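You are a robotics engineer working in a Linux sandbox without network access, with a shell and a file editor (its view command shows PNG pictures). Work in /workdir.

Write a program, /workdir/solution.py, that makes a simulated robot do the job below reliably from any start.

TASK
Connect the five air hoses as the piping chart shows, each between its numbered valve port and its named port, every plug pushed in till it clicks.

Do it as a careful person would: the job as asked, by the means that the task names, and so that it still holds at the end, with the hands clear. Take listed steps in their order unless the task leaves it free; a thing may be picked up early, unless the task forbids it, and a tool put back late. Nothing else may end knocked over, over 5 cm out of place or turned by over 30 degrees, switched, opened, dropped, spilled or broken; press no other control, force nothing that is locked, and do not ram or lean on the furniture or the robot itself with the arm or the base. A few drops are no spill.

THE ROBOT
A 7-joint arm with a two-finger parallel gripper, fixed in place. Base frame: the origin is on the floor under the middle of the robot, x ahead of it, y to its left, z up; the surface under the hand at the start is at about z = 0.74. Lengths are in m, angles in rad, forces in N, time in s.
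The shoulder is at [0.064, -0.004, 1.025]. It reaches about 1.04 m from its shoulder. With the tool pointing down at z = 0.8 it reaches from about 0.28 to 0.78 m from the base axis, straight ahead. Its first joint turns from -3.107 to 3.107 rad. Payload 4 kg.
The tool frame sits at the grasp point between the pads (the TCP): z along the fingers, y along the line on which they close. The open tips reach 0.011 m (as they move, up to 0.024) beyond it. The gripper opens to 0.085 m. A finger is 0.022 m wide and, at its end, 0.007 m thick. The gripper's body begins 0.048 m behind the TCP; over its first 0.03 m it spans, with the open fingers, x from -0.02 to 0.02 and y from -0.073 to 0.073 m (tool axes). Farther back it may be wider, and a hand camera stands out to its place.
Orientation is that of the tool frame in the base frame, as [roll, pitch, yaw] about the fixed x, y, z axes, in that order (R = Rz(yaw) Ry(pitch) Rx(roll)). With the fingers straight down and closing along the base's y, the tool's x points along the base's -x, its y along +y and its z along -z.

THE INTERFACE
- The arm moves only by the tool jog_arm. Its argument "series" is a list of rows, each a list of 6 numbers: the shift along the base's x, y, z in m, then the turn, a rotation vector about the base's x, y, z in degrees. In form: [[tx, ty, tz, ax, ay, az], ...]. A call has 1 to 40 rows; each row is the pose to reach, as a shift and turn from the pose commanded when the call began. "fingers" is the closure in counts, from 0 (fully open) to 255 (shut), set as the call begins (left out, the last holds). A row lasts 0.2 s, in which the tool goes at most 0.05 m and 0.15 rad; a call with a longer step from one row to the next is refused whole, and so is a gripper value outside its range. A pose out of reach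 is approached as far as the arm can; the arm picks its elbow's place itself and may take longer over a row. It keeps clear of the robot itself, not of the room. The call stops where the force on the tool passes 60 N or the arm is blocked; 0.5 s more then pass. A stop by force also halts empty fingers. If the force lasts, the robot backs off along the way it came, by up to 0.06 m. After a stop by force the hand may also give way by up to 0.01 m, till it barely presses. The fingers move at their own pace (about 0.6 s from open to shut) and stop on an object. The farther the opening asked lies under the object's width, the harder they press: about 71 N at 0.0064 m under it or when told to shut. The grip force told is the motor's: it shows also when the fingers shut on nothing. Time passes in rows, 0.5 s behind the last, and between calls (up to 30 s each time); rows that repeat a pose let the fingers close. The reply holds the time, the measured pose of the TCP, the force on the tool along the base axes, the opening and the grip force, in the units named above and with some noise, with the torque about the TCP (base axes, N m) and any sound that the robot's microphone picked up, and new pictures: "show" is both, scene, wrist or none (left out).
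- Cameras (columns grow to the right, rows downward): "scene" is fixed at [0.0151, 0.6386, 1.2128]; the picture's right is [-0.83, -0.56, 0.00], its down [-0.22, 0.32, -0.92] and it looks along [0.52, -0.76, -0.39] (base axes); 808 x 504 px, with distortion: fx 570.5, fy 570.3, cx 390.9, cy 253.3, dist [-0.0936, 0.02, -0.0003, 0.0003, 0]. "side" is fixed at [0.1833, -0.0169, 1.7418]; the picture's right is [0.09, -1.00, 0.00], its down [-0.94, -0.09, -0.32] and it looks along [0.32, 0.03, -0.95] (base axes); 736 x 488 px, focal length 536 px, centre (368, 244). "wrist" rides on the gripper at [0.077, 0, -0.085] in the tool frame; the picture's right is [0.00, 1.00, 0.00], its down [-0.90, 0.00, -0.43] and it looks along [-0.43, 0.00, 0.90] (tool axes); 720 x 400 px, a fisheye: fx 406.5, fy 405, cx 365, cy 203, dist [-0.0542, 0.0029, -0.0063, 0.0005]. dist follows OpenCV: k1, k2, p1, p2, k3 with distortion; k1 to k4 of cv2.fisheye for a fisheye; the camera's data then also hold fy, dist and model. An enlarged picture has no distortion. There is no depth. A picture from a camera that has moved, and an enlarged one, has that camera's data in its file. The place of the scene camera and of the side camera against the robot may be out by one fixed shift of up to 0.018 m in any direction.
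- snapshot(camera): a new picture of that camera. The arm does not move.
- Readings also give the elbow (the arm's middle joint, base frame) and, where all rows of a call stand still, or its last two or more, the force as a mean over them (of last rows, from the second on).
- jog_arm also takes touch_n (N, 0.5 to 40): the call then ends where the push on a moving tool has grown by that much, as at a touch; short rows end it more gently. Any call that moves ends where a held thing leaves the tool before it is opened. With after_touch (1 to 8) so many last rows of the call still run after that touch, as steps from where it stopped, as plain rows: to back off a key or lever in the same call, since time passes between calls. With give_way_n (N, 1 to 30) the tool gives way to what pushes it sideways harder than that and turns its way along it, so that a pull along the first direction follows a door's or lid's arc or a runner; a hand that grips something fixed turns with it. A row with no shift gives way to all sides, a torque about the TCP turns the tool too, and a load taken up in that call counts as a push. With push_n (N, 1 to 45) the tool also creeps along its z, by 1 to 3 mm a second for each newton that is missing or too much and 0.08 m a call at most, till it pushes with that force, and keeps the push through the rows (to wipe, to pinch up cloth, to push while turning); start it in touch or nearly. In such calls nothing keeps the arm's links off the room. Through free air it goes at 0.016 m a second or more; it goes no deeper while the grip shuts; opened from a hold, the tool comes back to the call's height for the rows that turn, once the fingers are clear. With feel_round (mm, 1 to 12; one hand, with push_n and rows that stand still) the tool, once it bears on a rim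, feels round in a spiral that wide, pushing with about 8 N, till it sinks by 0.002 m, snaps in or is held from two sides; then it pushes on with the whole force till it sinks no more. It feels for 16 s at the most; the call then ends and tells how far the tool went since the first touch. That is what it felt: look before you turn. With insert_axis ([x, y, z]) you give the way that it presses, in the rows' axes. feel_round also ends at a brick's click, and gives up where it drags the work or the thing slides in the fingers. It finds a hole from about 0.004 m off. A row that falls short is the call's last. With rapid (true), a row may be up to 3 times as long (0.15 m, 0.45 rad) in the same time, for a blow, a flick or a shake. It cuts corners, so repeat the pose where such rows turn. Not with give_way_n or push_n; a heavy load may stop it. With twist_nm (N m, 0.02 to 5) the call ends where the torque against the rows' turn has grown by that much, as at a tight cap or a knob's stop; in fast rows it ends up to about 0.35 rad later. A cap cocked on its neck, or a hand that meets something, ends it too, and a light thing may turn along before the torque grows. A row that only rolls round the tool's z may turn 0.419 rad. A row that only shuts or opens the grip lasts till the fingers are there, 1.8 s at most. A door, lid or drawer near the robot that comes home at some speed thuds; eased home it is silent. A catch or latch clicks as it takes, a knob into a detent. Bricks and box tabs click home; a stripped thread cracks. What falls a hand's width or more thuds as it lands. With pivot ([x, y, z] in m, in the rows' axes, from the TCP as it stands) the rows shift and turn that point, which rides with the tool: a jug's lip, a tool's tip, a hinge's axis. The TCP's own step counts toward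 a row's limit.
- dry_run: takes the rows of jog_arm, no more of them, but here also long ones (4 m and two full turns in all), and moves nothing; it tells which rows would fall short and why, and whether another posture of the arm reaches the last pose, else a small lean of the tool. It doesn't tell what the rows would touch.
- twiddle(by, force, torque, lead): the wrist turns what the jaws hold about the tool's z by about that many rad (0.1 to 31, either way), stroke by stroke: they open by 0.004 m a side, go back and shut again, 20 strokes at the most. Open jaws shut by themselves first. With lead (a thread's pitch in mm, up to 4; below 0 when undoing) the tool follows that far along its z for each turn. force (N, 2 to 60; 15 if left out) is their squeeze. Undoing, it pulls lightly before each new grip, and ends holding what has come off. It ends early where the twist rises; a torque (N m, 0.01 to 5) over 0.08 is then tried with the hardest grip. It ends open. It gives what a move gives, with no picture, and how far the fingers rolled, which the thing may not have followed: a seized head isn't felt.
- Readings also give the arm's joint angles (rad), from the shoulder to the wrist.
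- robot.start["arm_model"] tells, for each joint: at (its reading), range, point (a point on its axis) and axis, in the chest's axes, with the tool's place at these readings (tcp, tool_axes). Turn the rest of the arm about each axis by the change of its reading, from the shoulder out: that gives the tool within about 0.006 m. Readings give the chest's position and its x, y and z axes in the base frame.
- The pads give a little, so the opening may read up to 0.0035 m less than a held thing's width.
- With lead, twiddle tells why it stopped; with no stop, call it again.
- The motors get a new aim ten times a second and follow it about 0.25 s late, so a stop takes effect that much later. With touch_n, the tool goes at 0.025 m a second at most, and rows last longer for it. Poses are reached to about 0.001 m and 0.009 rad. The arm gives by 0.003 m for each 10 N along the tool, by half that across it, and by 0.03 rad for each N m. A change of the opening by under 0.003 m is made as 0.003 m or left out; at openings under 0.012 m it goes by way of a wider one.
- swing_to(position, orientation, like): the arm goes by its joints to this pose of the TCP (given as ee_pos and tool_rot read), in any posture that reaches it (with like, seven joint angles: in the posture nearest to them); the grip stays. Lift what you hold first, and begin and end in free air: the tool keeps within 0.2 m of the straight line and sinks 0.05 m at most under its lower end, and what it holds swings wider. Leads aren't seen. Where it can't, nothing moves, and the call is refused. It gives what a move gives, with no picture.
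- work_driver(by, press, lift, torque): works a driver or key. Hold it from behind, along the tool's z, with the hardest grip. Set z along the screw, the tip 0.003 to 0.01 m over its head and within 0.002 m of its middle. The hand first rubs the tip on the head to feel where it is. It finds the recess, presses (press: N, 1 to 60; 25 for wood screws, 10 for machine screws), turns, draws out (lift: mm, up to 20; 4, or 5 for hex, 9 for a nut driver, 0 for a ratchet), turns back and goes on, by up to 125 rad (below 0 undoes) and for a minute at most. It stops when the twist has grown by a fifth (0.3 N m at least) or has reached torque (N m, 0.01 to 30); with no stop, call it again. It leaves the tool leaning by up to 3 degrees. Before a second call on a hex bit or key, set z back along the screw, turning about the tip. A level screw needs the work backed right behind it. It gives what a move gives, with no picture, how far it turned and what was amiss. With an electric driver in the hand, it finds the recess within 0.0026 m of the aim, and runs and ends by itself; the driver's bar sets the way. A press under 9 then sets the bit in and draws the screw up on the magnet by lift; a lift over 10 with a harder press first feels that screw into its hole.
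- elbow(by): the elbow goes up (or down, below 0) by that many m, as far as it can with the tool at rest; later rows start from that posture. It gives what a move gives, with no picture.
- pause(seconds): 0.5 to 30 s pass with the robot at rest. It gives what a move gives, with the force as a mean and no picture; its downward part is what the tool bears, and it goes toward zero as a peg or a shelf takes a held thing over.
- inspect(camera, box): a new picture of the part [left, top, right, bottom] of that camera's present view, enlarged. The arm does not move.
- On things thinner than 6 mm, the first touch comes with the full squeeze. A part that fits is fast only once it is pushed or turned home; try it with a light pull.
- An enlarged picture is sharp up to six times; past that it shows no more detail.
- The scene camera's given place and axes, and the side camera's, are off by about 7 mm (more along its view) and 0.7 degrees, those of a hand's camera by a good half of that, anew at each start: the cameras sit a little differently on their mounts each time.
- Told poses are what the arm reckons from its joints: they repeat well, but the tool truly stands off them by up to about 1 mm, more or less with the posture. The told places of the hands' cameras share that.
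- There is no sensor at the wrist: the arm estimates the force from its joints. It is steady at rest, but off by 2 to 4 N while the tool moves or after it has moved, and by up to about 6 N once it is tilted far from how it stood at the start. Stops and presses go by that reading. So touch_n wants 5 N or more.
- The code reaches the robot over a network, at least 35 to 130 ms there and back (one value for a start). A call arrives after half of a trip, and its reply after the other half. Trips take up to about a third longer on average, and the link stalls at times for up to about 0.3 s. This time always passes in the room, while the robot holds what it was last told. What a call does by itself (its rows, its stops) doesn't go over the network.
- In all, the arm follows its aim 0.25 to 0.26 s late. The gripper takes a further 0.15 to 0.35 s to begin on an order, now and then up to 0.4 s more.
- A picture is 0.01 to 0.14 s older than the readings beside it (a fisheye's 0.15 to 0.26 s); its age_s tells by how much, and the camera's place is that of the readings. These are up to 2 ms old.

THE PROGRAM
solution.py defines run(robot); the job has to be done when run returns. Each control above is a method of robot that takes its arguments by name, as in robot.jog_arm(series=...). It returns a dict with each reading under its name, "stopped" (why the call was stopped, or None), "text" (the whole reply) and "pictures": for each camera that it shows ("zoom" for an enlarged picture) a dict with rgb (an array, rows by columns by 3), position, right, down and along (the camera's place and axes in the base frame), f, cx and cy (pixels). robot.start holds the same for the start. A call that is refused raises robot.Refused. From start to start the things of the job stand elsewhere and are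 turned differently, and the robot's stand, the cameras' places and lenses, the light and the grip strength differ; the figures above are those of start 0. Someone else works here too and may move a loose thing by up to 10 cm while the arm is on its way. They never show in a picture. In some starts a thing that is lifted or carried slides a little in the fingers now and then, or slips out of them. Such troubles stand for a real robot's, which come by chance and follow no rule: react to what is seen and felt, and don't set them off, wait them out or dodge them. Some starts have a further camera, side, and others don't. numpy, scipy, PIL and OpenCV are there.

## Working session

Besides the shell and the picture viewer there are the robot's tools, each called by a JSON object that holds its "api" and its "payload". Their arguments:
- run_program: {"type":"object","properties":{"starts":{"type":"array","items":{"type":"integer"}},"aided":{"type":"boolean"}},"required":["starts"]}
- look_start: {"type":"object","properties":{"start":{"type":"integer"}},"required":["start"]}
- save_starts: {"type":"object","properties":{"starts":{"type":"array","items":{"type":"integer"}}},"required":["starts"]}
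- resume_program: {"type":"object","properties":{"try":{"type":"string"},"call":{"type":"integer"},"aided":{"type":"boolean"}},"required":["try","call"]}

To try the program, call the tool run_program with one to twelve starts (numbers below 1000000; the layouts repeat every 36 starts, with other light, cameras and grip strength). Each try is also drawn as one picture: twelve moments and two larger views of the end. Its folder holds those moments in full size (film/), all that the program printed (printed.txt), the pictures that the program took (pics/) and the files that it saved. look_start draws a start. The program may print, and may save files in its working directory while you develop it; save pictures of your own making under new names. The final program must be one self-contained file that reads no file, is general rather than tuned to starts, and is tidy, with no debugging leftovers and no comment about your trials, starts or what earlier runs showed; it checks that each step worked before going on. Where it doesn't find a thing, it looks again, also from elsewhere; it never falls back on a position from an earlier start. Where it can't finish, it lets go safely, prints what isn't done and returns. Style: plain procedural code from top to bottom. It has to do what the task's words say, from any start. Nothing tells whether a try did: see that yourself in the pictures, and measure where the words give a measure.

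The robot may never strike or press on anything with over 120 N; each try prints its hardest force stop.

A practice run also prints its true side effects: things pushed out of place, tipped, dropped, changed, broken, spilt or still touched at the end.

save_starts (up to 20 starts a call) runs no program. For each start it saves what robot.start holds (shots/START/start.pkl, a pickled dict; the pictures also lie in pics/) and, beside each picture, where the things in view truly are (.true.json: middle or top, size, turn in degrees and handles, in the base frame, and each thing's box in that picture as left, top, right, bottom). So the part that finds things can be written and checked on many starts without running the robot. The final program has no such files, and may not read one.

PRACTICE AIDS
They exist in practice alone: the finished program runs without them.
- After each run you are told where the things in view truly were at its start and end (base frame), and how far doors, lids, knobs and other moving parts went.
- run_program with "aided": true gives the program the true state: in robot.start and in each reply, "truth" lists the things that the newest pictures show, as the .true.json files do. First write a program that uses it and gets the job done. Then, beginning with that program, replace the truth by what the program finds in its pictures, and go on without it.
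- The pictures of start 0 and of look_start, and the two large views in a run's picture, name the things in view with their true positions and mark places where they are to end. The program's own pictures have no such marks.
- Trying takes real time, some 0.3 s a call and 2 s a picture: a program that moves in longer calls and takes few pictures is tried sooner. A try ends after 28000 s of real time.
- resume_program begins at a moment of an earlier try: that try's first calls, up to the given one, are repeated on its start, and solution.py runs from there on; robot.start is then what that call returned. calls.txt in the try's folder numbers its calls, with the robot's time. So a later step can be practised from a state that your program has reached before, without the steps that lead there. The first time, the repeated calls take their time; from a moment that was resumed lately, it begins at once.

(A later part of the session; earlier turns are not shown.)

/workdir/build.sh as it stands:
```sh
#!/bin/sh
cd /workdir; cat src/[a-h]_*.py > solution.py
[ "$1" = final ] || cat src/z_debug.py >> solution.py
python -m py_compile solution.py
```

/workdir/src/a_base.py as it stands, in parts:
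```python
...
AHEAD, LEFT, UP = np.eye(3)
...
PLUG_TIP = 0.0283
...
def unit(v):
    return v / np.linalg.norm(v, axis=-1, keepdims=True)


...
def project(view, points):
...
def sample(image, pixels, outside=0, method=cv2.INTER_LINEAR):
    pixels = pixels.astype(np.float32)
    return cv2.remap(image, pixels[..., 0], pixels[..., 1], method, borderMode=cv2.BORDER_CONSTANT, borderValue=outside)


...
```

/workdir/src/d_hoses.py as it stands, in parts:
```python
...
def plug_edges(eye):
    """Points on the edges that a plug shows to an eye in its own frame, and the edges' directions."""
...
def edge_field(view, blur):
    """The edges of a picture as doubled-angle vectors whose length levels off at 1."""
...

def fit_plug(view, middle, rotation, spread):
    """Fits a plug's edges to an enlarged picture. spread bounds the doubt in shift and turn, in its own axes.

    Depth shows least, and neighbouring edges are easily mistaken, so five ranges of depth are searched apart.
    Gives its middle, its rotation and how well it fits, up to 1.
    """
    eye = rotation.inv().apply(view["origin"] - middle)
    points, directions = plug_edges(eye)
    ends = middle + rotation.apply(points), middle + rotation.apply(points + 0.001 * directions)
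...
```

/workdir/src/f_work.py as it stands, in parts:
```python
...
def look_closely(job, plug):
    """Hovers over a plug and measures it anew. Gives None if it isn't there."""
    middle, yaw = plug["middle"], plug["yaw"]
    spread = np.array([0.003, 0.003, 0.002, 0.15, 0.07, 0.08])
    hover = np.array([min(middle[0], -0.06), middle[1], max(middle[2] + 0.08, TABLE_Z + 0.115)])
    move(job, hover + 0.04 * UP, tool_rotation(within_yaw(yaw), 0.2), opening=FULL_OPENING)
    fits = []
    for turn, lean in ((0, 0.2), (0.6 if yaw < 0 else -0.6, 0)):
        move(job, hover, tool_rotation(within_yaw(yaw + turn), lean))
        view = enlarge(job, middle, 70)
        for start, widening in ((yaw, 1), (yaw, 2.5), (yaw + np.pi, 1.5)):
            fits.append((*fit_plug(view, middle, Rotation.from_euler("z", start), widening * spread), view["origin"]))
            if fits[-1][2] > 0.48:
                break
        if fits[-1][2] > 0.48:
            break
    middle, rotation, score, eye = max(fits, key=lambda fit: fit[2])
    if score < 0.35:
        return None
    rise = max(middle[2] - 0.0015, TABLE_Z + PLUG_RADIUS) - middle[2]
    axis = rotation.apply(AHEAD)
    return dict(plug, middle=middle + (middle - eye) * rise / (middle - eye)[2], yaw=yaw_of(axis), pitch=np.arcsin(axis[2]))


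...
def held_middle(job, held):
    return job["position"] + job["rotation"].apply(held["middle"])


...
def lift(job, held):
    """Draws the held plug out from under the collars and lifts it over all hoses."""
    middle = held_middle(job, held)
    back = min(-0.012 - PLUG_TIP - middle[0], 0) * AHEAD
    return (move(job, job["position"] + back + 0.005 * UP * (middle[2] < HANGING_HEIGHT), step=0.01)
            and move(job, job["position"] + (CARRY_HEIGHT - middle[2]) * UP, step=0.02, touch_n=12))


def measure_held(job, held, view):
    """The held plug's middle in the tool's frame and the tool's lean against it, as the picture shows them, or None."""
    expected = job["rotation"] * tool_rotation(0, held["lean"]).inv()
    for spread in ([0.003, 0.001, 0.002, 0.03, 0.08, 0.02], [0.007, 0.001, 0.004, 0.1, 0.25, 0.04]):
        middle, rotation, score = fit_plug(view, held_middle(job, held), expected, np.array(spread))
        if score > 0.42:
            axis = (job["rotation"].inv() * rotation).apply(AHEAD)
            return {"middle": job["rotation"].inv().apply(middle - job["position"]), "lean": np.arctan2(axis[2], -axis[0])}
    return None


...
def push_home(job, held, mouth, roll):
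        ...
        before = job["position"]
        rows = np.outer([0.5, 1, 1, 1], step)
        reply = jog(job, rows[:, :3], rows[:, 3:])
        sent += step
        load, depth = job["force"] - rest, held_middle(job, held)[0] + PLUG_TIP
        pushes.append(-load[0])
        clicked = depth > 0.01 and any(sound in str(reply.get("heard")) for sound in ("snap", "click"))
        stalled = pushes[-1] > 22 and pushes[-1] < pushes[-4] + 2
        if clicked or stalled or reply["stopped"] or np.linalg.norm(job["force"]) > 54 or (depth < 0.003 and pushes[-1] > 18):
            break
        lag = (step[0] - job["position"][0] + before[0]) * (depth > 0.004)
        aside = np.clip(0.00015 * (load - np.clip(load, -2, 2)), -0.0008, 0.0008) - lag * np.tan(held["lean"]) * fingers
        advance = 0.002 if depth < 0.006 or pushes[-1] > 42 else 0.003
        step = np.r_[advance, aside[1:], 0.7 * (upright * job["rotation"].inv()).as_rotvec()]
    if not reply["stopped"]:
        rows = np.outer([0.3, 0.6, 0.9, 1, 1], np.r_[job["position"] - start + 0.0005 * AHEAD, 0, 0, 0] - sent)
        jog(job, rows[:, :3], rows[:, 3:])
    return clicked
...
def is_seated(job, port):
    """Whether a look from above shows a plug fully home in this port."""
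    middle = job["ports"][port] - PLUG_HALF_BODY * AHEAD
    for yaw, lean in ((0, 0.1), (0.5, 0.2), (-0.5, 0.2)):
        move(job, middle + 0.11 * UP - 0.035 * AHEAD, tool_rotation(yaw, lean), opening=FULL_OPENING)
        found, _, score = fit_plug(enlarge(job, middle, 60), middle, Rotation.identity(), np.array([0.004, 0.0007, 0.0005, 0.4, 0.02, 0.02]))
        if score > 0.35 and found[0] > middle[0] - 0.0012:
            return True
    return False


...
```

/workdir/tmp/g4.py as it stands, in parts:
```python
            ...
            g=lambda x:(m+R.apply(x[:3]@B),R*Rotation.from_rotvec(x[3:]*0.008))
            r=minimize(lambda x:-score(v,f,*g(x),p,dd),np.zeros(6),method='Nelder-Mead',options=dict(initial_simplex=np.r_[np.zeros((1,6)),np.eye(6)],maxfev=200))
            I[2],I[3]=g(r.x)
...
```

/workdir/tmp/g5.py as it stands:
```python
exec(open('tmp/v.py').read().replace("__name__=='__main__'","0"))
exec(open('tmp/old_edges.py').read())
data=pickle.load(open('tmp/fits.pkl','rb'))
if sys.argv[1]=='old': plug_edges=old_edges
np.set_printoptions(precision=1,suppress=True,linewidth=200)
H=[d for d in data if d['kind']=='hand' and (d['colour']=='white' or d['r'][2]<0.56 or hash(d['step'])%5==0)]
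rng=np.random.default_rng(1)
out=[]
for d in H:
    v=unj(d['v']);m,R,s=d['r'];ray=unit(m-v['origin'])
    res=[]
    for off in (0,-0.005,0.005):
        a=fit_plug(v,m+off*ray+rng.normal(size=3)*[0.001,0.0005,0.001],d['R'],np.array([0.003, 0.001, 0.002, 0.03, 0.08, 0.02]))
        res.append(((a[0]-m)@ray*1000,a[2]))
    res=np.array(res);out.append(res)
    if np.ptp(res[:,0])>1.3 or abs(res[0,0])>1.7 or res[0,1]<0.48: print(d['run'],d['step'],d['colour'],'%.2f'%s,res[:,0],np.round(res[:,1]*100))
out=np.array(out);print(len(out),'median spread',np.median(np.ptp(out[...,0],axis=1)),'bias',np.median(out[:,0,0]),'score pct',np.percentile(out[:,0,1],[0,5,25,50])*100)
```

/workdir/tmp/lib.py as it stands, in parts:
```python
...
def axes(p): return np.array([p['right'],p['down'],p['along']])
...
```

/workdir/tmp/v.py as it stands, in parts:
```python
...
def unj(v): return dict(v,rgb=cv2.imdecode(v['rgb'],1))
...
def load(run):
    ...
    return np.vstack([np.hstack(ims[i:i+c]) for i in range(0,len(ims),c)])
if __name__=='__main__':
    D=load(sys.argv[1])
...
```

```bash
cd /workdir && cat > tmp/g6.py <<'E'
exec(open('tmp/v.py').read().replace("__name__=='__main__'","0"))
data=pickle.load(open('tmp/fits.pkl','rb'))
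np.set_printoptions(precision=1,suppress=True,linewidth=200)
kind=sys.argv[1]
out=[]
for d in data:
    if d['kind']!=kind: continue
    v=unj(d['v']);m,R,s=d['r']
    sp=np.array([0.003, 0.003, 0.002, 0.15, 0.07, 0.08] if kind=='table' else [0.004, 0.0007, 0.0005, 0.4, 0.02, 0.02])
    a=fit_plug(v,d['m'],d['R'],sp)
    dm=R.inv().apply(a[0]-m)*1000;dr=np.degrees((R.inv()*a[1]).as_rotvec())
    out.append(np.r_[s*100,a[2]*100,dm,dr,(a[0]-d['m'])[0]*1000])
    if s<0.5 and kind=='table' or a[2]<(0.5 if kind=='table' else 0.43) or np.abs(dm).max()>1.5: print(d['run'],d['step'],d['colour'],out[-1])
out=np.array(out);print(np.percentile(out,[0,5,50,95,100],axis=0))
E
(OMP_NUM_THREADS=1 python tmp/g6.py table > tmp/o.txt &  OMP_NUM_THREADS=1 python tmp/g6.py seat > tmp/n.txt; wait); cat tmp/o.txt; echo; cat tmp/n.txt
```

```text
009_start0 1 yellow [68.  65.2 -1.1 -0.1  1.6  0.   0.   0.1  1.4]
009_start0 7 white [65.2 58.6 -0.8 -0.   1.6 -1.1  0.7 -0.1 -0.6]
009_start1 0 green [61.2 57.9 -1.   0.   1.5  0.3  0.5 -0.   0.7]
009_start1 9 red [46.6 43.5 -0.4  0.1  0.9  0.3  0.6  0.1 -0.5]
009_start1 9 red [51.7 43.5  0.1  0.1 -0.1 44.3 -0.3 -0.1 -0.5]
009_start26 0 yellow [67.  63.7 -1.1  0.   1.7  0.3  0.3  0.1 -1.1]
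009_start30 2 blue [62.7 53.2 -0.9 -0.1  1.6  0.   0.4  0.1 -3. ]
009_start30 17 red [62.9 56.6 -1.  -0.   1.9  0.   0.9  0.1 -0.6]
009_start7 4 yellow [67.  62.7 -0.9  0.   1.6  0.2  0.3  0.  -2. ]
009_start7 7 blue [67.6 60.9 -1.  -0.   1.9  0.7  0.4  0.3 -1.4]
009_start7 8 yellow [65.1 62.1 -0.9  0.   1.8  0.3  0.6  0.  -2.6]
012_start0 6 green [54.6 45.8 -0.5 -0.   1.2 -0.2  0.7 -0.1 -1. ]
012_start0 9 blue [44.8 44.4 -1.   0.1  1.6 -0.2  0.7 -0.4 -1.9]
012_start0 9 blue [ 42.9  44.4  -2.1   2.9   2.3 -41.5   1.1  -0.2  -1.9]
012_start0 9 blue [ 38.4  36.5  -2.5   0.5   0.6 -43.2  11.3  -3.2  -2.2]
012_start0 9 blue [52.1 45.4 -0.4  0.3  1.   0.1  0.4 -0.  -1. ]
012_start23 1 green [64.6 60.7 -1.   0.   1.5  0.4  0.5  0.1 -1.5]
012_start23 9 yellow [66.9 60.7 -0.9 -0.   1.8 -0.2  0.7  0.1 -1.5]
012_start30 0 yellow [65.8 58.1 -1.1 -0.   2.   0.7  0.7  0.2 -2.1]
012_start33 5 blue [63.8 60.4 -0.9  0.   1.6  0.3  0.5  0.1 -3. ]
012_start35 2 white [60.8 57.6 -0.9  0.   1.6 -0.3  0.8  0.  -1.3]
012_start35 6 blue [56.2 47.7 -0.8 -0.   1.5  0.1  0.6  0.1 -0.1]
012_start35 7 blue [42.3 39.8 -0.5 -0.   0.7 -4.  -0.1 -0.6 -2.2]
012_start35 7 blue [45.  39.8  0.4  0.2 -0.2 41.6 -1.5 -1.3 -2.2]
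012_start35 7 blue [ 37.7  33.    2.7   3.7   3.4 -44.2  -1.7   1.1  -2.6]
012_start35 7 blue [41.3 39.2 -0.6 -0.3  1.5 10.8  0.3 -0.2 -2.7]
012_start35 7 blue [ 42.5  39.2   0.3  -0.4  -0.5 -29.9  -1.   -0.1  -2.7]
012_start35 7 blue [36.4 25.4 -0.   0.6 -3.7 40.3 -7.5 -5.7 -2.1]
012_start35 8 green [46.1 46.6 -0.5  0.1  0.7  0.4  0.9  0.1 -0.4]
012_start35 8 green [46.6 46.6 -0.6  0.1  0.9  0.4  1.1  0.2 -0.4]
012_start35 8 green [34.1 36.2 -0.5  0.1 -0.3  1.4 -6.   0.5 -0.7]
012_start35 8 green [46.  43.3 -0.2  0.1  0.4  0.2 -0.1  0.1 -0.5]
012_start35 8 green [46.6 43.3 -0.   0.1  0.1  0.2 -0.3  0.2 -0.5]
012_start35 8 green [ 33.2  29.8   0.    0.6  -3.   -1.2 -10.   -2.7   0.2]
012_start35 9 green [61.7 56.3 -1.2 -0.1  2.   0.1  0.8  0.2 -1.6]
012_start5 5 green [62.1 57.7 -1.1 -0.   2.1 -0.1  0.6  0.1 -1.5]
[[ 33.2  25.4  -2.5  -0.4  -3.7 -44.2 -10.   -5.7  -4.1]
 [ 42.6  39.8  -1.   -0.1   0.4  -1.1  -0.3  -0.2  -2.9]
 [ 62.6  58.5  -0.6   0.    1.1   0.1   0.3   0.   -1. ]
 [ 67.7  64.1  -0.1   0.1   1.8   1.    0.7   0.2   0.4]
 [ 73.5  71.5   2.7   3.7   3.4  44.3  11.3   1.1   1.4]]

012_start0 10 blue [ 44.2  29.1  -0.7  -0.7  -0.1 -23.7   2.9  -1.6   0.6]
012_start30 9 red [47.3 42.4 -0.1  0.   0.2  0.1  0.1 -0.1  1.3]
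012_start33 10 white [49.5 37.5 -0.   0.   0.1  0.4 -0.2 -0.1  0.8]
012_start35 9 green [ 48.2  36.9  -0.    0.2  -0.  -43.5  -0.2   0.1   0.8]
012_start35 9 green [ 45.3  29.6  -0.1   0.5  -0.3 -20.4   0.1   1.4   0.8]
012_start5 9 yellow [44.5 36.1 -0.6  0.1  0.   0.8  2.4  0.8  0.1]
[[ 42.9  29.1  -1.   -0.7  -0.3 -43.5  -0.2  -1.6  -0.5]
 [ 45.2  36.9  -0.9  -0.1  -0.   -1.8  -0.2  -0.2  -0.2]
 [ 49.4  49.4  -0.6   0.    0.3   0.1   1.5   0.    0.7]
 [ 54.7  54.9  -0.1   0.1   0.7   0.6   3.1   0.3   1.4]
 [ 55.1  56.2  -0.    0.5   0.7   0.9   3.3   1.4   1.5]]
```

```bash
cd /workdir && python - <<'E'
s=open('src/d_hoses.py').read()
a=s.index('def fit_plug')
new='''def edge_match(view, field, points, wanted, middles, rotations):
    """How well a plug's edges, which should run as wanted, lie on those of the picture in each of these poses."""
    found = sample(field, project(view, points @ rotations.as_matrix().transpose(0, 2, 1) + middles[:, None]))
    return np.maximum(np.einsum("ijk,jk->ij", found, wanted), 0).mean(1)


def fit_plug(view, middle, rotation, spread):
    """Fits a plug's edges to an enlarged picture. spread bounds the doubt in shift and turn, in its own axes.

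    Depth shows least, and neighbouring edges are easily mistaken, so five ranges of depth are searched apart.
    Gives its middle, its rotation and how well it fits, up to 1.
    """
    def poses(changes):
        return middle + rotation.apply(changes[..., :3]), rotation * Rotation.from_rotvec(changes[..., 3:])

    eye = view["origin"] - middle
    sight, depths = np.r_[unit(rotation.inv().apply(eye)), 0, 0, 0], 1.5 * spread[2] * np.arange(-2, 3)[:, None]
    dice = np.random.default_rng(0)
    tries = dice.normal(size=(len(depths), 1000, 6)) * spread
    tries += (depths - 0.8 * tries @ sight)[..., None] * sight
    place, turn = middle, rotation
    for blur in (0.0006, 0.0004, 0.00025, 0.00014):
        field = edge_field(view, max(blur * view["f"] / np.linalg.norm(eye), 1))
        points, directions = plug_edges(turn.inv().apply(eye))
        dx, dy = unit(project(view, place + turn.apply(points + 0.001 * directions)) - project(view, place + turn.apply(points))).T
        for _ in range(6):
            score = edge_match(view, field, points, np.c_[dy**2 - dx**2, -2 * dx * dy], *poses(tries.reshape(-1, 6))).reshape(len(depths), -1)
            score -= 0.004 * ((tries / spread)**2).sum(2) + (np.abs(tries @ sight - depths) > spread[2])
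            place, turn = poses(tries.reshape(-1, 6)[score.argmax()])
            best = np.take_along_axis(tries, np.argsort(-score)[:, :30, None], 1)
            parent, first, second = (best[:, dice.integers(count, size=170)] for count in (8, 30, 30))
            jitter = dice.normal(size=parent.shape) * dice.random((170, 1)) * np.minimum(spread, blur * np.repeat([0.6, 40], 3))
            tries = np.concatenate([best, parent + 0.6 * (first - second) + jitter], 1)
    return place, turn, score.max()
'''
open('src/d_hoses.py','w').write(s[:a]+new)
E
sed -i 's/(a\[0\]-d\[.m.\])\[0\]\*1000\])/(a[0]-d["m"])[0]*1000,m[2]*1000,a[0][2]*1000])/; s/ or np.abs(dm).max()>1.5/ or np.abs(dm).max()>2.2/' tmp/g6.py
(OMP_NUM_THREADS=1 python tmp/g6.py table > tmp/o.txt &  OMP_NUM_THREADS=1 python tmp/g6.py seat > tmp/n.txt; wait); cat tmp/o.txt; echo; cat tmp/n.txt
```

```text
009_start1 9 red [ 46.6  43.8  -0.4   0.1   0.7   0.6   0.5   0.1  -0.4 749.  749.7]
009_start1 9 red [ 51.7  43.8   0.2   0.1  -0.2  44.6  -0.4  -0.1  -0.4 749.9 749.7]
012_start0 6 green [ 54.6  45.8  -0.4   0.1   1.    0.3   0.5  -0.2  -0.8 748.7 749.7]
012_start0 9 blue [ 44.8  44.1  -0.9   0.1   1.4  -0.    0.6  -0.4  -1.7 749.5 750.9]
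012_start0 9 blue [ 42.9  44.1  -2.    2.8   2.1 -41.2   1.   -0.2  -1.7 747.5 750.9]
012_start0 9 blue [ 38.4  35.7  -2.6   0.5   0.5 -43.2  11.2  -3.2  -2.1 750.4 750.8]
012_start0 9 blue [ 52.1  45.2  -0.4   0.2   0.9   0.1   0.2  -0.   -1.  749.7 750.6]
012_start23 1 green [ 64.6  60.5  -1.5  -0.    2.3   0.2   0.9   0.   -2.1 749.2 751.4]
012_start35 6 blue [ 56.2  48.1  -0.8   0.    1.5   0.3   0.6   0.1  -0.  748.6 750.1]
012_start35 7 blue [ 42.3  40.2  -0.4  -0.    0.6  -1.    0.1  -0.4  -2.2 749.1 749.7]
012_start35 7 blue [ 45.   40.2   0.4   0.3  -0.3  44.6  -1.4  -1.   -2.2 750.2 749.7]
012_start35 7 blue [ 37.7  32.8   2.4   3.3   3.  -45.6  -1.4   1.3  -2.4 745.9 750.3]
012_start35 7 blue [ 41.3  38.9  -0.6  -0.3   1.6  10.6   0.3  -0.2  -2.7 749.7 751.3]
012_start35 7 blue [ 42.5  38.9   0.2  -0.4  -0.4 -30.1  -1.   -0.1  -2.7 751.9 751.3]
012_start35 7 blue [ 36.4  28.5   0.    0.7  -3.8  39.9  -7.7  -5.8  -2.1 752.  748.5]
012_start35 8 green [ 46.1  47.   -0.5   0.1   0.7   0.4   0.9   0.1  -0.4 749.5 750.2]
012_start35 8 green [ 46.6  47.   -0.6   0.1   0.9   0.4   1.1   0.2  -0.4 749.4 750.2]
012_start35 8 green [ 34.1  33.8  -0.3   0.2  -0.5   1.4   0.9   0.7  -0.8 750.8 750.4]
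012_start35 8 green [ 46.   43.8  -0.3   0.2   0.6   0.3   0.2   0.   -0.6 750.8 751.4]
012_start35 8 green [ 46.6  43.8  -0.1   0.1   0.3   0.3  -0.1   0.1  -0.6 751.1 751.4]
012_start35 8 green [ 33.2  26.4  -0.2   0.6  -2.9  -0.5  -9.   -2.1   0.4 751.2 748.4]
[[ 33.2  26.4  -2.6  -0.4  -3.8 -45.6  -9.   -5.8  -3.8 745.9 748.4]
 [ 42.6  40.2  -1.   -0.1   0.3  -0.7  -0.2  -0.2  -2.8 747.9 748.7]
 [ 62.6  59.1  -0.5   0.    0.9   0.    0.2   0.   -1.  749.3 750.3]
 [ 67.7  64.2  -0.2   0.2   1.6   0.7   0.7   0.1   0.4 751.  751.7]
 [ 73.5  71.2   2.4   3.3   3.   44.6  11.2   1.3   1.4 752.  752.9]]

012_start0 10 blue [ 44.2  31.3  -1.1   0.1   0.8 -33.5   2.9  -0.4   0.1 792.3 792.9]
012_start35 9 green [ 45.3  30.4  -0.3  -0.4   0.4 -23.1  -0.2  -1.4   0.6 792.3 792.6]
[[ 42.9  30.4  -1.1  -0.4  -0.  -44.7  -0.2  -1.4  -0.5 791.7 792.1]
 [ 45.2  46.7  -0.9  -0.1   0.   -2.1  -0.2  -0.2  -0.2 791.9 792.1]
 [ 49.4  49.9  -0.6  -0.    0.3  -0.1   1.4  -0.    0.7 792.3 792.6]
 [ 54.7  54.9  -0.1   0.1   0.6   0.5   3.1   0.2   1.3 794.1 794.2]
 [ 55.1  56.2  -0.    0.1   0.8   0.7   3.2   0.7   1.5 794.2 794.5]]
```

```bash
cd /workdir && python - <<'E'
import json,glob,numpy as np
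f=sorted(glob.glob('shots/0/**/*true.json',recursive=True));print(f)
t=json.load(open(f[0]))
T=t if isinstance(t,list) else t.get('things',t)
for x in T[:4]: print(x)
z=[]
for f in glob.glob('shots/*/**/*scene.true.json',recursive=True):
    t=json.load(open(f));T=t if isinstance(t,list) else t.get('things',t)
    for x in T:
        if 'plug' in str(x.get('name')): z.append((x.get('middle') or x.get('top'))[2])
print(len(z),np.percentile(z,[0,5,50,95,100]))
E
```

```text
['shots/0/pics/000_scene.true.json', 'shots/0/pics/000_side.true.json', 'shots/0/pics/000_wrist.true.json']
{'name': 'yellow hose', 'centre': [0.449, 0.126, 0.744], 'corners': [[0.358, 0.113, 0.743], [0.55, 0.081, 0.748], [0.558, 0.141, 0.748], [0.365, 0.152, 0.743]], 'top_z': 0.748, 'box': [280, 334, 406, 406]}
{'name': 'yellow plug', 'centre': [0.581, 0.138, 0.748], 'size': [0.016, 0.016, 0.051], 'yaw': -98.0, 'tilt': 90, 'foot_top_z': [0.74, 0.756], 'box': [259, 338, 283, 355]}
{'name': 'yellow plug', 'centre': [0.573, 0.078, 0.748], 'size': [0.016, 0.016, 0.051], 'yaw': -98.0, 'tilt': 90, 'foot_top_z': [0.74, 0.756], 'box': [290, 323, 314, 340]}
{'name': 'blue hose', 'centre': [0.442, 0.284, 0.744], 'corners': [[0.356, 0.276, 0.743], [0.537, 0.228, 0.748], [0.552, 0.286, 0.748], [0.372, 0.331, 0.743]], 'top_z': 0.748, 'box': [202, 382, 329, 490]}Traceback (most recent call last):
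  File "<stdin>", line 10, in <module>
TypeError: 'NoneType' object is not subscriptable
```

```bash
cd /workdir && python - <<'E'
s=open('src/d_hoses.py').read()
a=s.index('def edge_match')
new='''def edge_match(view, field, edges, middles, rotations):
    """How well a plug's edges lie on those of the picture, in each of these poses."""
    points, directions = (part @ rotations.as_matrix().transpose(0, 2, 1) for part in edges)
    pixels = project(view, middles[:, None] + points)
    dx, dy = np.moveaxis(project(view, middles[:, None] + points + 0.001 * directions) - pixels, 2, 0)
    found = sample(field, pixels)
    return np.maximum((found[..., 0] * (dy**2 - dx**2) - found[..., 1] * 2 * dx * dy) / (dx**2 + dy**2), 0).mean(1)


def fit_plug(view, middle, rotation, spread):
    """Fits a plug's edges to an enlarged picture. spread bounds the doubt in shift and turn, in its own axes.

    Depth shows least, and neighbouring edges are easily mistaken, so five ranges of depth are searched apart.
    Gives its middle, its rotation and how well it fits, up to 1.
    """
    def poses(changes):
        return middle + rotation.apply(changes[..., :3]), rotation * Rotation.from_rotvec(changes[..., 3:])

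    eye = view["origin"] - middle
    sight, depths = np.r_[unit(rotation.inv().apply(eye)), 0, 0, 0], 1.5 * spread[2] * np.arange(-2, 3)[:, None]
    dice = np.random.default_rng(0)
    tries = dice.normal(size=(len(depths), 1000, 6)) * spread
    tries += (depths - 0.8 * tries @ sight)[..., None] * sight
    place, turn = middle, rotation
    for blur in (0.0006, 0.0004, 0.00025, 0.00014):
        field = edge_field(view, max(blur * view["f"] / np.linalg.norm(eye), 1))
        edges = plug_edges(turn.inv().apply(eye))
        for _ in range(6):
            score = np.array([edge_match(view, field, edges, *poses(changes)) for changes in tries])
            score -= 0.004 * ((tries / spread)**2).sum(2) + (np.abs(tries @ sight - depths) > spread[2])
            place, turn = poses(tries.reshape(-1, 6)[score.argmax()])
            best = np.take_along_axis(tries, np.argsort(-score)[:, :30, None], 1)
            parent, first, second = (best[:, dice.integers(count, size=170)] for count in (8, 30, 30))
            jitter = dice.normal(size=parent.shape) * dice.random((170, 1)) * np.minimum(spread, blur * np.repeat([0.6, 40], 3))
            tries = np.concatenate([best, parent + 0.6 * (first - second) + jitter], 1)
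    return place, turn, score.max()
'''
open('src/d_hoses.py','w').write(s[:a]+new)
E
time (OMP_NUM_THREADS=1 python tmp/g5.py new > tmp/o.txt &  OMP_NUM_THREADS=1 python tmp/g6.py seat > tmp/n.txt; wait); awk '$0 ~ /white|median/' tmp/o.txt; echo; cat tmp/n.txt
```

```text
009_start0 8 white 0.58 [-1.7 -2.   0.1] [56. 56. 50.]
009_start1 3 white 0.53 [-1.4 -1.8  0.2] [53. 54. 50.]
009_start1 4 white 0.51 [ 0.5 -1.1  1.9] [52. 51. 51.]
009_start26 8 white 0.54 [-0.1 -1.   0.6] [56. 55. 55.]
009_start30 6 white 0.57 [-0.9 -1.1  0.2] [57. 56. 54.]
009_start33 17 white 0.58 [-1.8 -2.1 -0.9] [56. 56. 52.]
009_start7 3 white 0.55 [-1.8 -1.9  1.8] [52. 52. 48.]
009_start7 5 white 0.60 [ 1.2 -0.   1.4] [57. 56. 55.]
012_start0 4 white 0.55 [ 0.5 -0.5  1.4] [55. 54. 53.]
012_start0 5 white 0.57 [-0.6 -1.2  0.8] [54. 56. 50.]
012_start23 3 white 0.54 [-1.4 -2.3  5.7] [54. 52. 40.]
012_start30 5 white 0.49 [-4.8 -8.8  2.6] [53. 50. 39.]
012_start30 5 white 0.49 [-5.4 -9.7  1.5] [50. 51. 39.]
012_start30 5 white 0.42 [-6.7 -8.9  1.6] [45. 52. 34.]
012_start30 5 white 0.41 [-7.7 -8.3 -3.6] [50. 53. 40.]
012_start30 5 white 0.50 [-4.9 -5.7 -2.3] [51. 54. 42.]
012_start30 5 white 0.49 [-3.5 -3.4 -2.5] [52. 53. 46.]
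012_start35 3 white 0.54 [-1.4 -1.   0.2] [53. 53. 51.]
012_start5 2 white 0.53 [-0.2 -1.3  1.5] [52. 51. 51.]
012_start5 3 white 0.54 [-1.1 -1.7  1.2] [52. 51. 50.]
61 median spread 1.801648808611382 bias -0.6039161341504213 score pct [45.3 50.3 52.9 56.7]

[[ 42.9  46.7  -1.   -0.1  -0.1  -0.6  -0.3  -0.5  -0.4 791.7 792. ]
 [ 45.2  47.2  -0.9  -0.1   0.   -0.4  -0.2  -0.1  -0.1 791.9 792.1]
 [ 49.4  49.7  -0.5   0.    0.3   0.1   1.5  -0.    0.7 792.3 792.6]
 [ 54.7  54.9  -0.2   0.1   0.7   0.6   3.1   0.2   1.4 794.1 794.2]
 [ 55.1  56.3   0.    0.1   0.8  45.2   3.2   0.7   1.5 794.2 794.6]]
real	6m13.541s
user	7m51.134s
sys	0m15.165s
```

```bash
cd /workdir && cat > tmp/g7.py <<'E'
exec(open('tmp/v.py').read().replace("__name__=='__main__'","0"))
from scipy.optimize import minimize
data=pickle.load(open('tmp/fits.pkl','rb'))
np.set_printoptions(precision=1,suppress=True,linewidth=200)
H=[d for d in data if d['kind']=='hand']
sel=[d for d in H if d['run']=='012_start30' and d['step']==5][:1]+[d for d in H if d['run']=='012_start23' and d['step']==3][:1]+[d for d in H if d['run']=='009_start1' and d['step']==4][:1]+H[:1]
for d in sel:
    v=unj(d['v']);m,R,s=fit_plug(v,d['m'],d['R'],np.array([0.003, 0.001, 0.002, 0.03, 0.08, 0.02]))
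    print(d['run'],d['step'],'%.3f'%s,d['R'].inv().apply(m-d['m'])*1000,np.degrees((d['R'].inv()*R).as_rotvec()))
    eye=v['origin']-m;ray=-unit(eye);E=plug_edges(R.inv().apply(eye));f=edge_field(v,max(0.00014*v['f']/np.linalg.norm(eye),1))
    B=np.array([unit(np.cross(ray,LEFT)),np.cross(ray,unit(np.cross(ray,LEFT)))])*1e-4
    for sg in (-1,1):
        x=np.zeros(5);o=[]
        for t in sg*np.arange(0,7):
            g=lambda x:(m+t*1e-3*ray+x[:2]@B,R*Rotation.from_rotvec(x[2:]*0.008))
            def c(x):
                a,b=g(x);return -edge_match(v,f,E,a[None],Rotation.concatenate([b]))[0]
            r=minimize(c,x,method='Nelder-Mead',options=dict(initial_simplex=x+np.r_[np.zeros((1,5)),np.eye(5)],maxfev=300));x=r.x
            o.append('%d: %.1f p%.1f'%(t,-r.fun*100,np.degrees(x[3]*.008)))
        print('   ',' | '.join(o))
E
OMP_NUM_THREADS=1 python tmp/g7.py
```

```text
012_start30 5 0.390 [ 3.5 -0.6 -2.4] [ 0.9  1.  -0.5]
    0: 40.2 p-0.0 | -1: 39.1 p0.2 | -2: 37.4 p0.4 | -3: 37.6 p1.6 | -4: 37.5 p2.0 | -5: 37.2 p2.6 | -6: 36.4 p3.0
    0: 40.2 p-0.0 | 1: 40.5 p-0.3 | 2: 40.6 p-0.5 | 3: 40.3 p-0.7 | 4: 40.2 p-1.0 | 5: 39.6 p-1.4 | 6: 38.4 p-1.6
012_start23 3 0.532 [-0.8  0.2  0.6] [ 0.1  0.2 -0.3]
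    0: 53.3 p-0.0 | -1: 52.0 p0.3 | -2: 49.7 p0.6 | -3: 45.9 p0.8 | -4: 42.2 p1.3 | -5: 39.5 p1.7 | -6: 37.8 p2.2
    0: 53.3 p-0.0 | 1: 53.9 p-0.3 | 2: 53.3 p-0.6 | 3: 51.9 p-0.9 | 4: 50.0 p-1.3 | 5: 48.5 p-1.6 | 6: 47.0 p-2.0
009_start1 4 0.513 [ 1.3  1.6 -0.7] [-0.4 -0.7 -0.1]
    0: 51.9 p-0.0 | -1: 51.7 p0.3 | -2: 50.7 p0.6 | -3: 50.5 p0.9 | -4: 49.1 p1.2 | -5: 46.7 p1.5 | -6: 44.7 p1.8
    0: 51.9 p-0.0 | 1: 51.6 p-0.3 | 2: 51.5 p-0.6 | 3: 50.8 p-0.9 | 4: 49.7 p-1.2 | 5: 48.1 p-1.7 | 6: 46.6 p-2.0
009_start0 0 0.633 [ 1.7  1.6 -0.3] [ 0.1 -0.2 -0. ]
    0: 64.5 p-0.0 | -1: 64.0 p0.3 | -2: 63.0 p0.7 | -3: 61.1 p0.9 | -4: 58.8 p1.3 | -5: 56.2 p1.5 | -6: 52.0 p1.8
    0: 64.5 p-0.0 | 1: 64.2 p-0.3 | 2: 63.1 p-0.7 | 3: 61.8 p-1.0 | 4: 59.7 p-1.4 | 5: 58.0 p-1.7 | 6: 56.0 p-2.1
```

```bash
cd /workdir && python - <<'E'
s=open('src/d_hoses.py').read()
s=s.replace('''            tries = np.concatenate([best, parent + 0.6 * (first - second) + jitter], 1)
''','''            rocking = dice.normal(size=(170, 1)) * spread[4] * dice.choice([[0, 0, end, 0, 1, 0] for end in (-0.016, 0.016)], 170)
            tries = np.concatenate([best, parent + np.where(dice.random((170, 1)) < 0.25, rocking, 0.6 * (first - second) + jitter)], 1)
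''').replace("so five ranges of depth are searched apart.","so five ranges of depth are searched apart,\n    and some tries rock the plug about one of its ends.")
open('src/d_hoses.py','w').write(s)
E
cat > tmp/g8.py <<'E'
exec(open('tmp/v.py').read().replace("__name__=='__main__'","0"))
data=pickle.load(open('tmp/fits.pkl','rb'))
np.set_printoptions(precision=1,suppress=True,linewidth=200)
H=[d for d in data if d['kind']=='hand' and d['colour']=='white']
first={}
for d in H: first.setdefault((d['run'],d['step']),d)
rng=np.random.default_rng(1)
for d in list(first.values())[int(sys.argv[1])::2]:
    v=unj(d['v']);ray=unit(d['m']-v['origin']);res=[]
    for k in range(6):
        a=fit_plug(v,d['m']+(k>0)*d['R'].apply(rng.normal(size=3)*[0.002,0.0005,0.0015]),d['R']*Rotation.from_euler('y',(k>0)*rng.normal()*0.04),np.array([0.003, 0.001, 0.002, 0.03, 0.08, 0.02]))
        res.append(((a[0]-d['m'])@ray*1000,a[2]))
    res=np.array(res);print(d['run'],d['step'],res[:,0],np.round(res[:,1]*100),flush=True)
E
time (OMP_NUM_THREADS=1 python tmp/g8.py 0 > tmp/o.txt &  OMP_NUM_THREADS=1 python tmp/g8.py 1 > tmp/n.txt; wait); cat tmp/o.txt tmp/n.txt
```

```text
009_start0 7 [1.  0.8 1.1 0.9 1.2 0.6] [53. 54. 54. 54. 53. 53.]
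009_start1 3 [-1.2 -1.1 -1.  -0.9 -0.9 -1.2] [52. 52. 54. 51. 51. 52.]
009_start26 7 [1.4 1.6 1.6 1.4 1.6 1.1] [55. 54. 55. 55. 55. 54.]
009_start30 5 [0.3 0.4 0.9 0.4 0.4 0.3] [53. 53. 52. 52. 52. 52.]
009_start33 3 [0.4 0.2 0.8 0.3 0.3 0.9] [54. 53. 53. 53. 53. 53.]
009_start7 3 [1.2 1.1 0.7 1.2 1.1 0.1] [53. 51. 52. 52. 52. 53.]
012_start0 4 [1.1 1.3 1.1 1.5 2.4 1. ] [55. 54. 53. 53. 54. 54.]
012_start23 2 [ 0.5  0.3  0.1  0.3  0.9 -0.2] [53. 52. 52. 52. 52. 52.]
012_start30 4 [1.1 0.2 1.9 0.9 0.6 0.9] [54. 53. 52. 53. 54. 54.]
012_start33 9 [0.7 0.2 0.2 0.1 0.1 0.1] [56. 56. 55. 56. 55. 56.]
012_start35 2 [-0.1 -0.  -0.5 -0.4 -0.6 -0.9] [53. 52. 53. 53. 53. 52.]
012_start5 2 [1.  1.4 0.7 1.7 1.5 1. ] [51. 50. 51. 51. 51. 51.]
009_start0 8 [ 0.2  0.3 -0.5 -0.1 -0.3 -0.5] [56. 55. 56. 55. 55. 55.]
009_start1 4 [1.5 0.4 0.9 0.9 1.2 1.6] [51. 50. 52. 50. 50. 51.]
009_start26 8 [1.3 1.3 1.4 1.9 1.3 0.8] [57. 56. 56. 56. 56. 55.]
009_start30 6 [0.9 1.1 1.1 0.9 0.9 0.8] [57. 57. 57. 56. 55. 56.]
009_start33 17 [-1.  -0.2 -0.3 -0.6 -0.1 -0.2] [57. 56. 55. 55. 56. 56.]
009_start7 5 [1.8 2.6 2.  1.5 1.7 1.6] [57. 56. 56. 56. 56. 56.]
012_start0 5 [1.  0.9 0.3 1.4 0.3 0.1] [55. 54. 54. 53. 55. 55.]
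012_start23 3 [0.2 0.3 0.2 0.  0.5 0. ] [54. 53. 54. 53. 53. 53.]
012_start30 5 [-1.  -0.2 -0.4 -1.  -0.6 -1.3] [54. 54. 52. 54. 54. 54.]
012_start33 10 [0.8 1.2 0.8 0.5 0.5 0.5] [51. 50. 50. 50. 51. 50.]
012_start35 3 [1.3 0.3 1.1 1.  1.3 1.6] [53. 52. 53. 53. 53. 53.]
012_start5 3 [1.2 2.1 1.1 2.4 1.6 1.2] [52. 52. 51. 52. 52. 52.]
real	2m15.893s
user	4m18.706s
sys	0m8.100s
```

```bash
cd /workdir && python - <<'E'
s=open('src/f_work.py').read()
def rep(a,b):
    global s
    assert a in s,a
    s=s.replace(a,b)
rep('''            if fits[-1][2] > 0.48:
                break
        if fits[-1][2] > 0.48:
            break''','''            if fits[-1][2] > 0.45:
                break
        if fits[-1][2] > 0.45:
            break''')
rep("if score < 0.35:\n        return None\n    rise = max(middle[2] - 0.0015,","if score < 0.34:\n        return None\n    rise = max(middle[2] - 0.0025,")
rep('''    """Draws the held plug out from under the collars and lifts it over all hoses."""
    middle = held_middle(job, held)
    back = min(-0.012 - PLUG_TIP - middle[0], 0) * AHEAD
''','''    """Draws the held plug out from under the collars and the plugs in them, and lifts it over all hoses."""
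    middle = held_middle(job, held)
    covered = any(abs(job["ports"][port][1] - middle[1]) < 0.03 for port in job["connected"])
    back = min((-0.04 if covered else -0.012) - PLUG_TIP - middle[0], 0) * AHEAD
''')
rep('''    for spread in ([0.003, 0.001, 0.002, 0.03, 0.08, 0.02], [0.007, 0.001, 0.004, 0.1, 0.25, 0.04]):
        middle, rotation, score = fit_plug(view, held_middle(job, held), expected, np.array(spread))
        if score > 0.42:
''','''    for spread, least in (([0.003, 0.001, 0.002, 0.03, 0.08, 0.02], 0.48), ([0.007, 0.001, 0.004, 0.1, 0.25, 0.04], 0.42)):
        middle, rotation, score = fit_plug(view, held_middle(job, held), expected, np.array(spread))
        if score > least:
''')
rep('''        if clicked or stalled or reply["stopped"] or np.linalg.norm(job["force"]) > 54 or (depth < 0.003 and pushes[-1] > 18):
''','''        jammed = depth < 0.009 and pushes[-1] > 20
        if clicked or stalled or jammed or reply["stopped"] or np.linalg.norm(job["force"]) > 54:
''')
rep("found[0] > middle[0] - 0.0012","found[0] > middle[0] - 0.002")
open('src/f_work.py','w').write(s)
E
./build.sh
```

```text
(no output)
```

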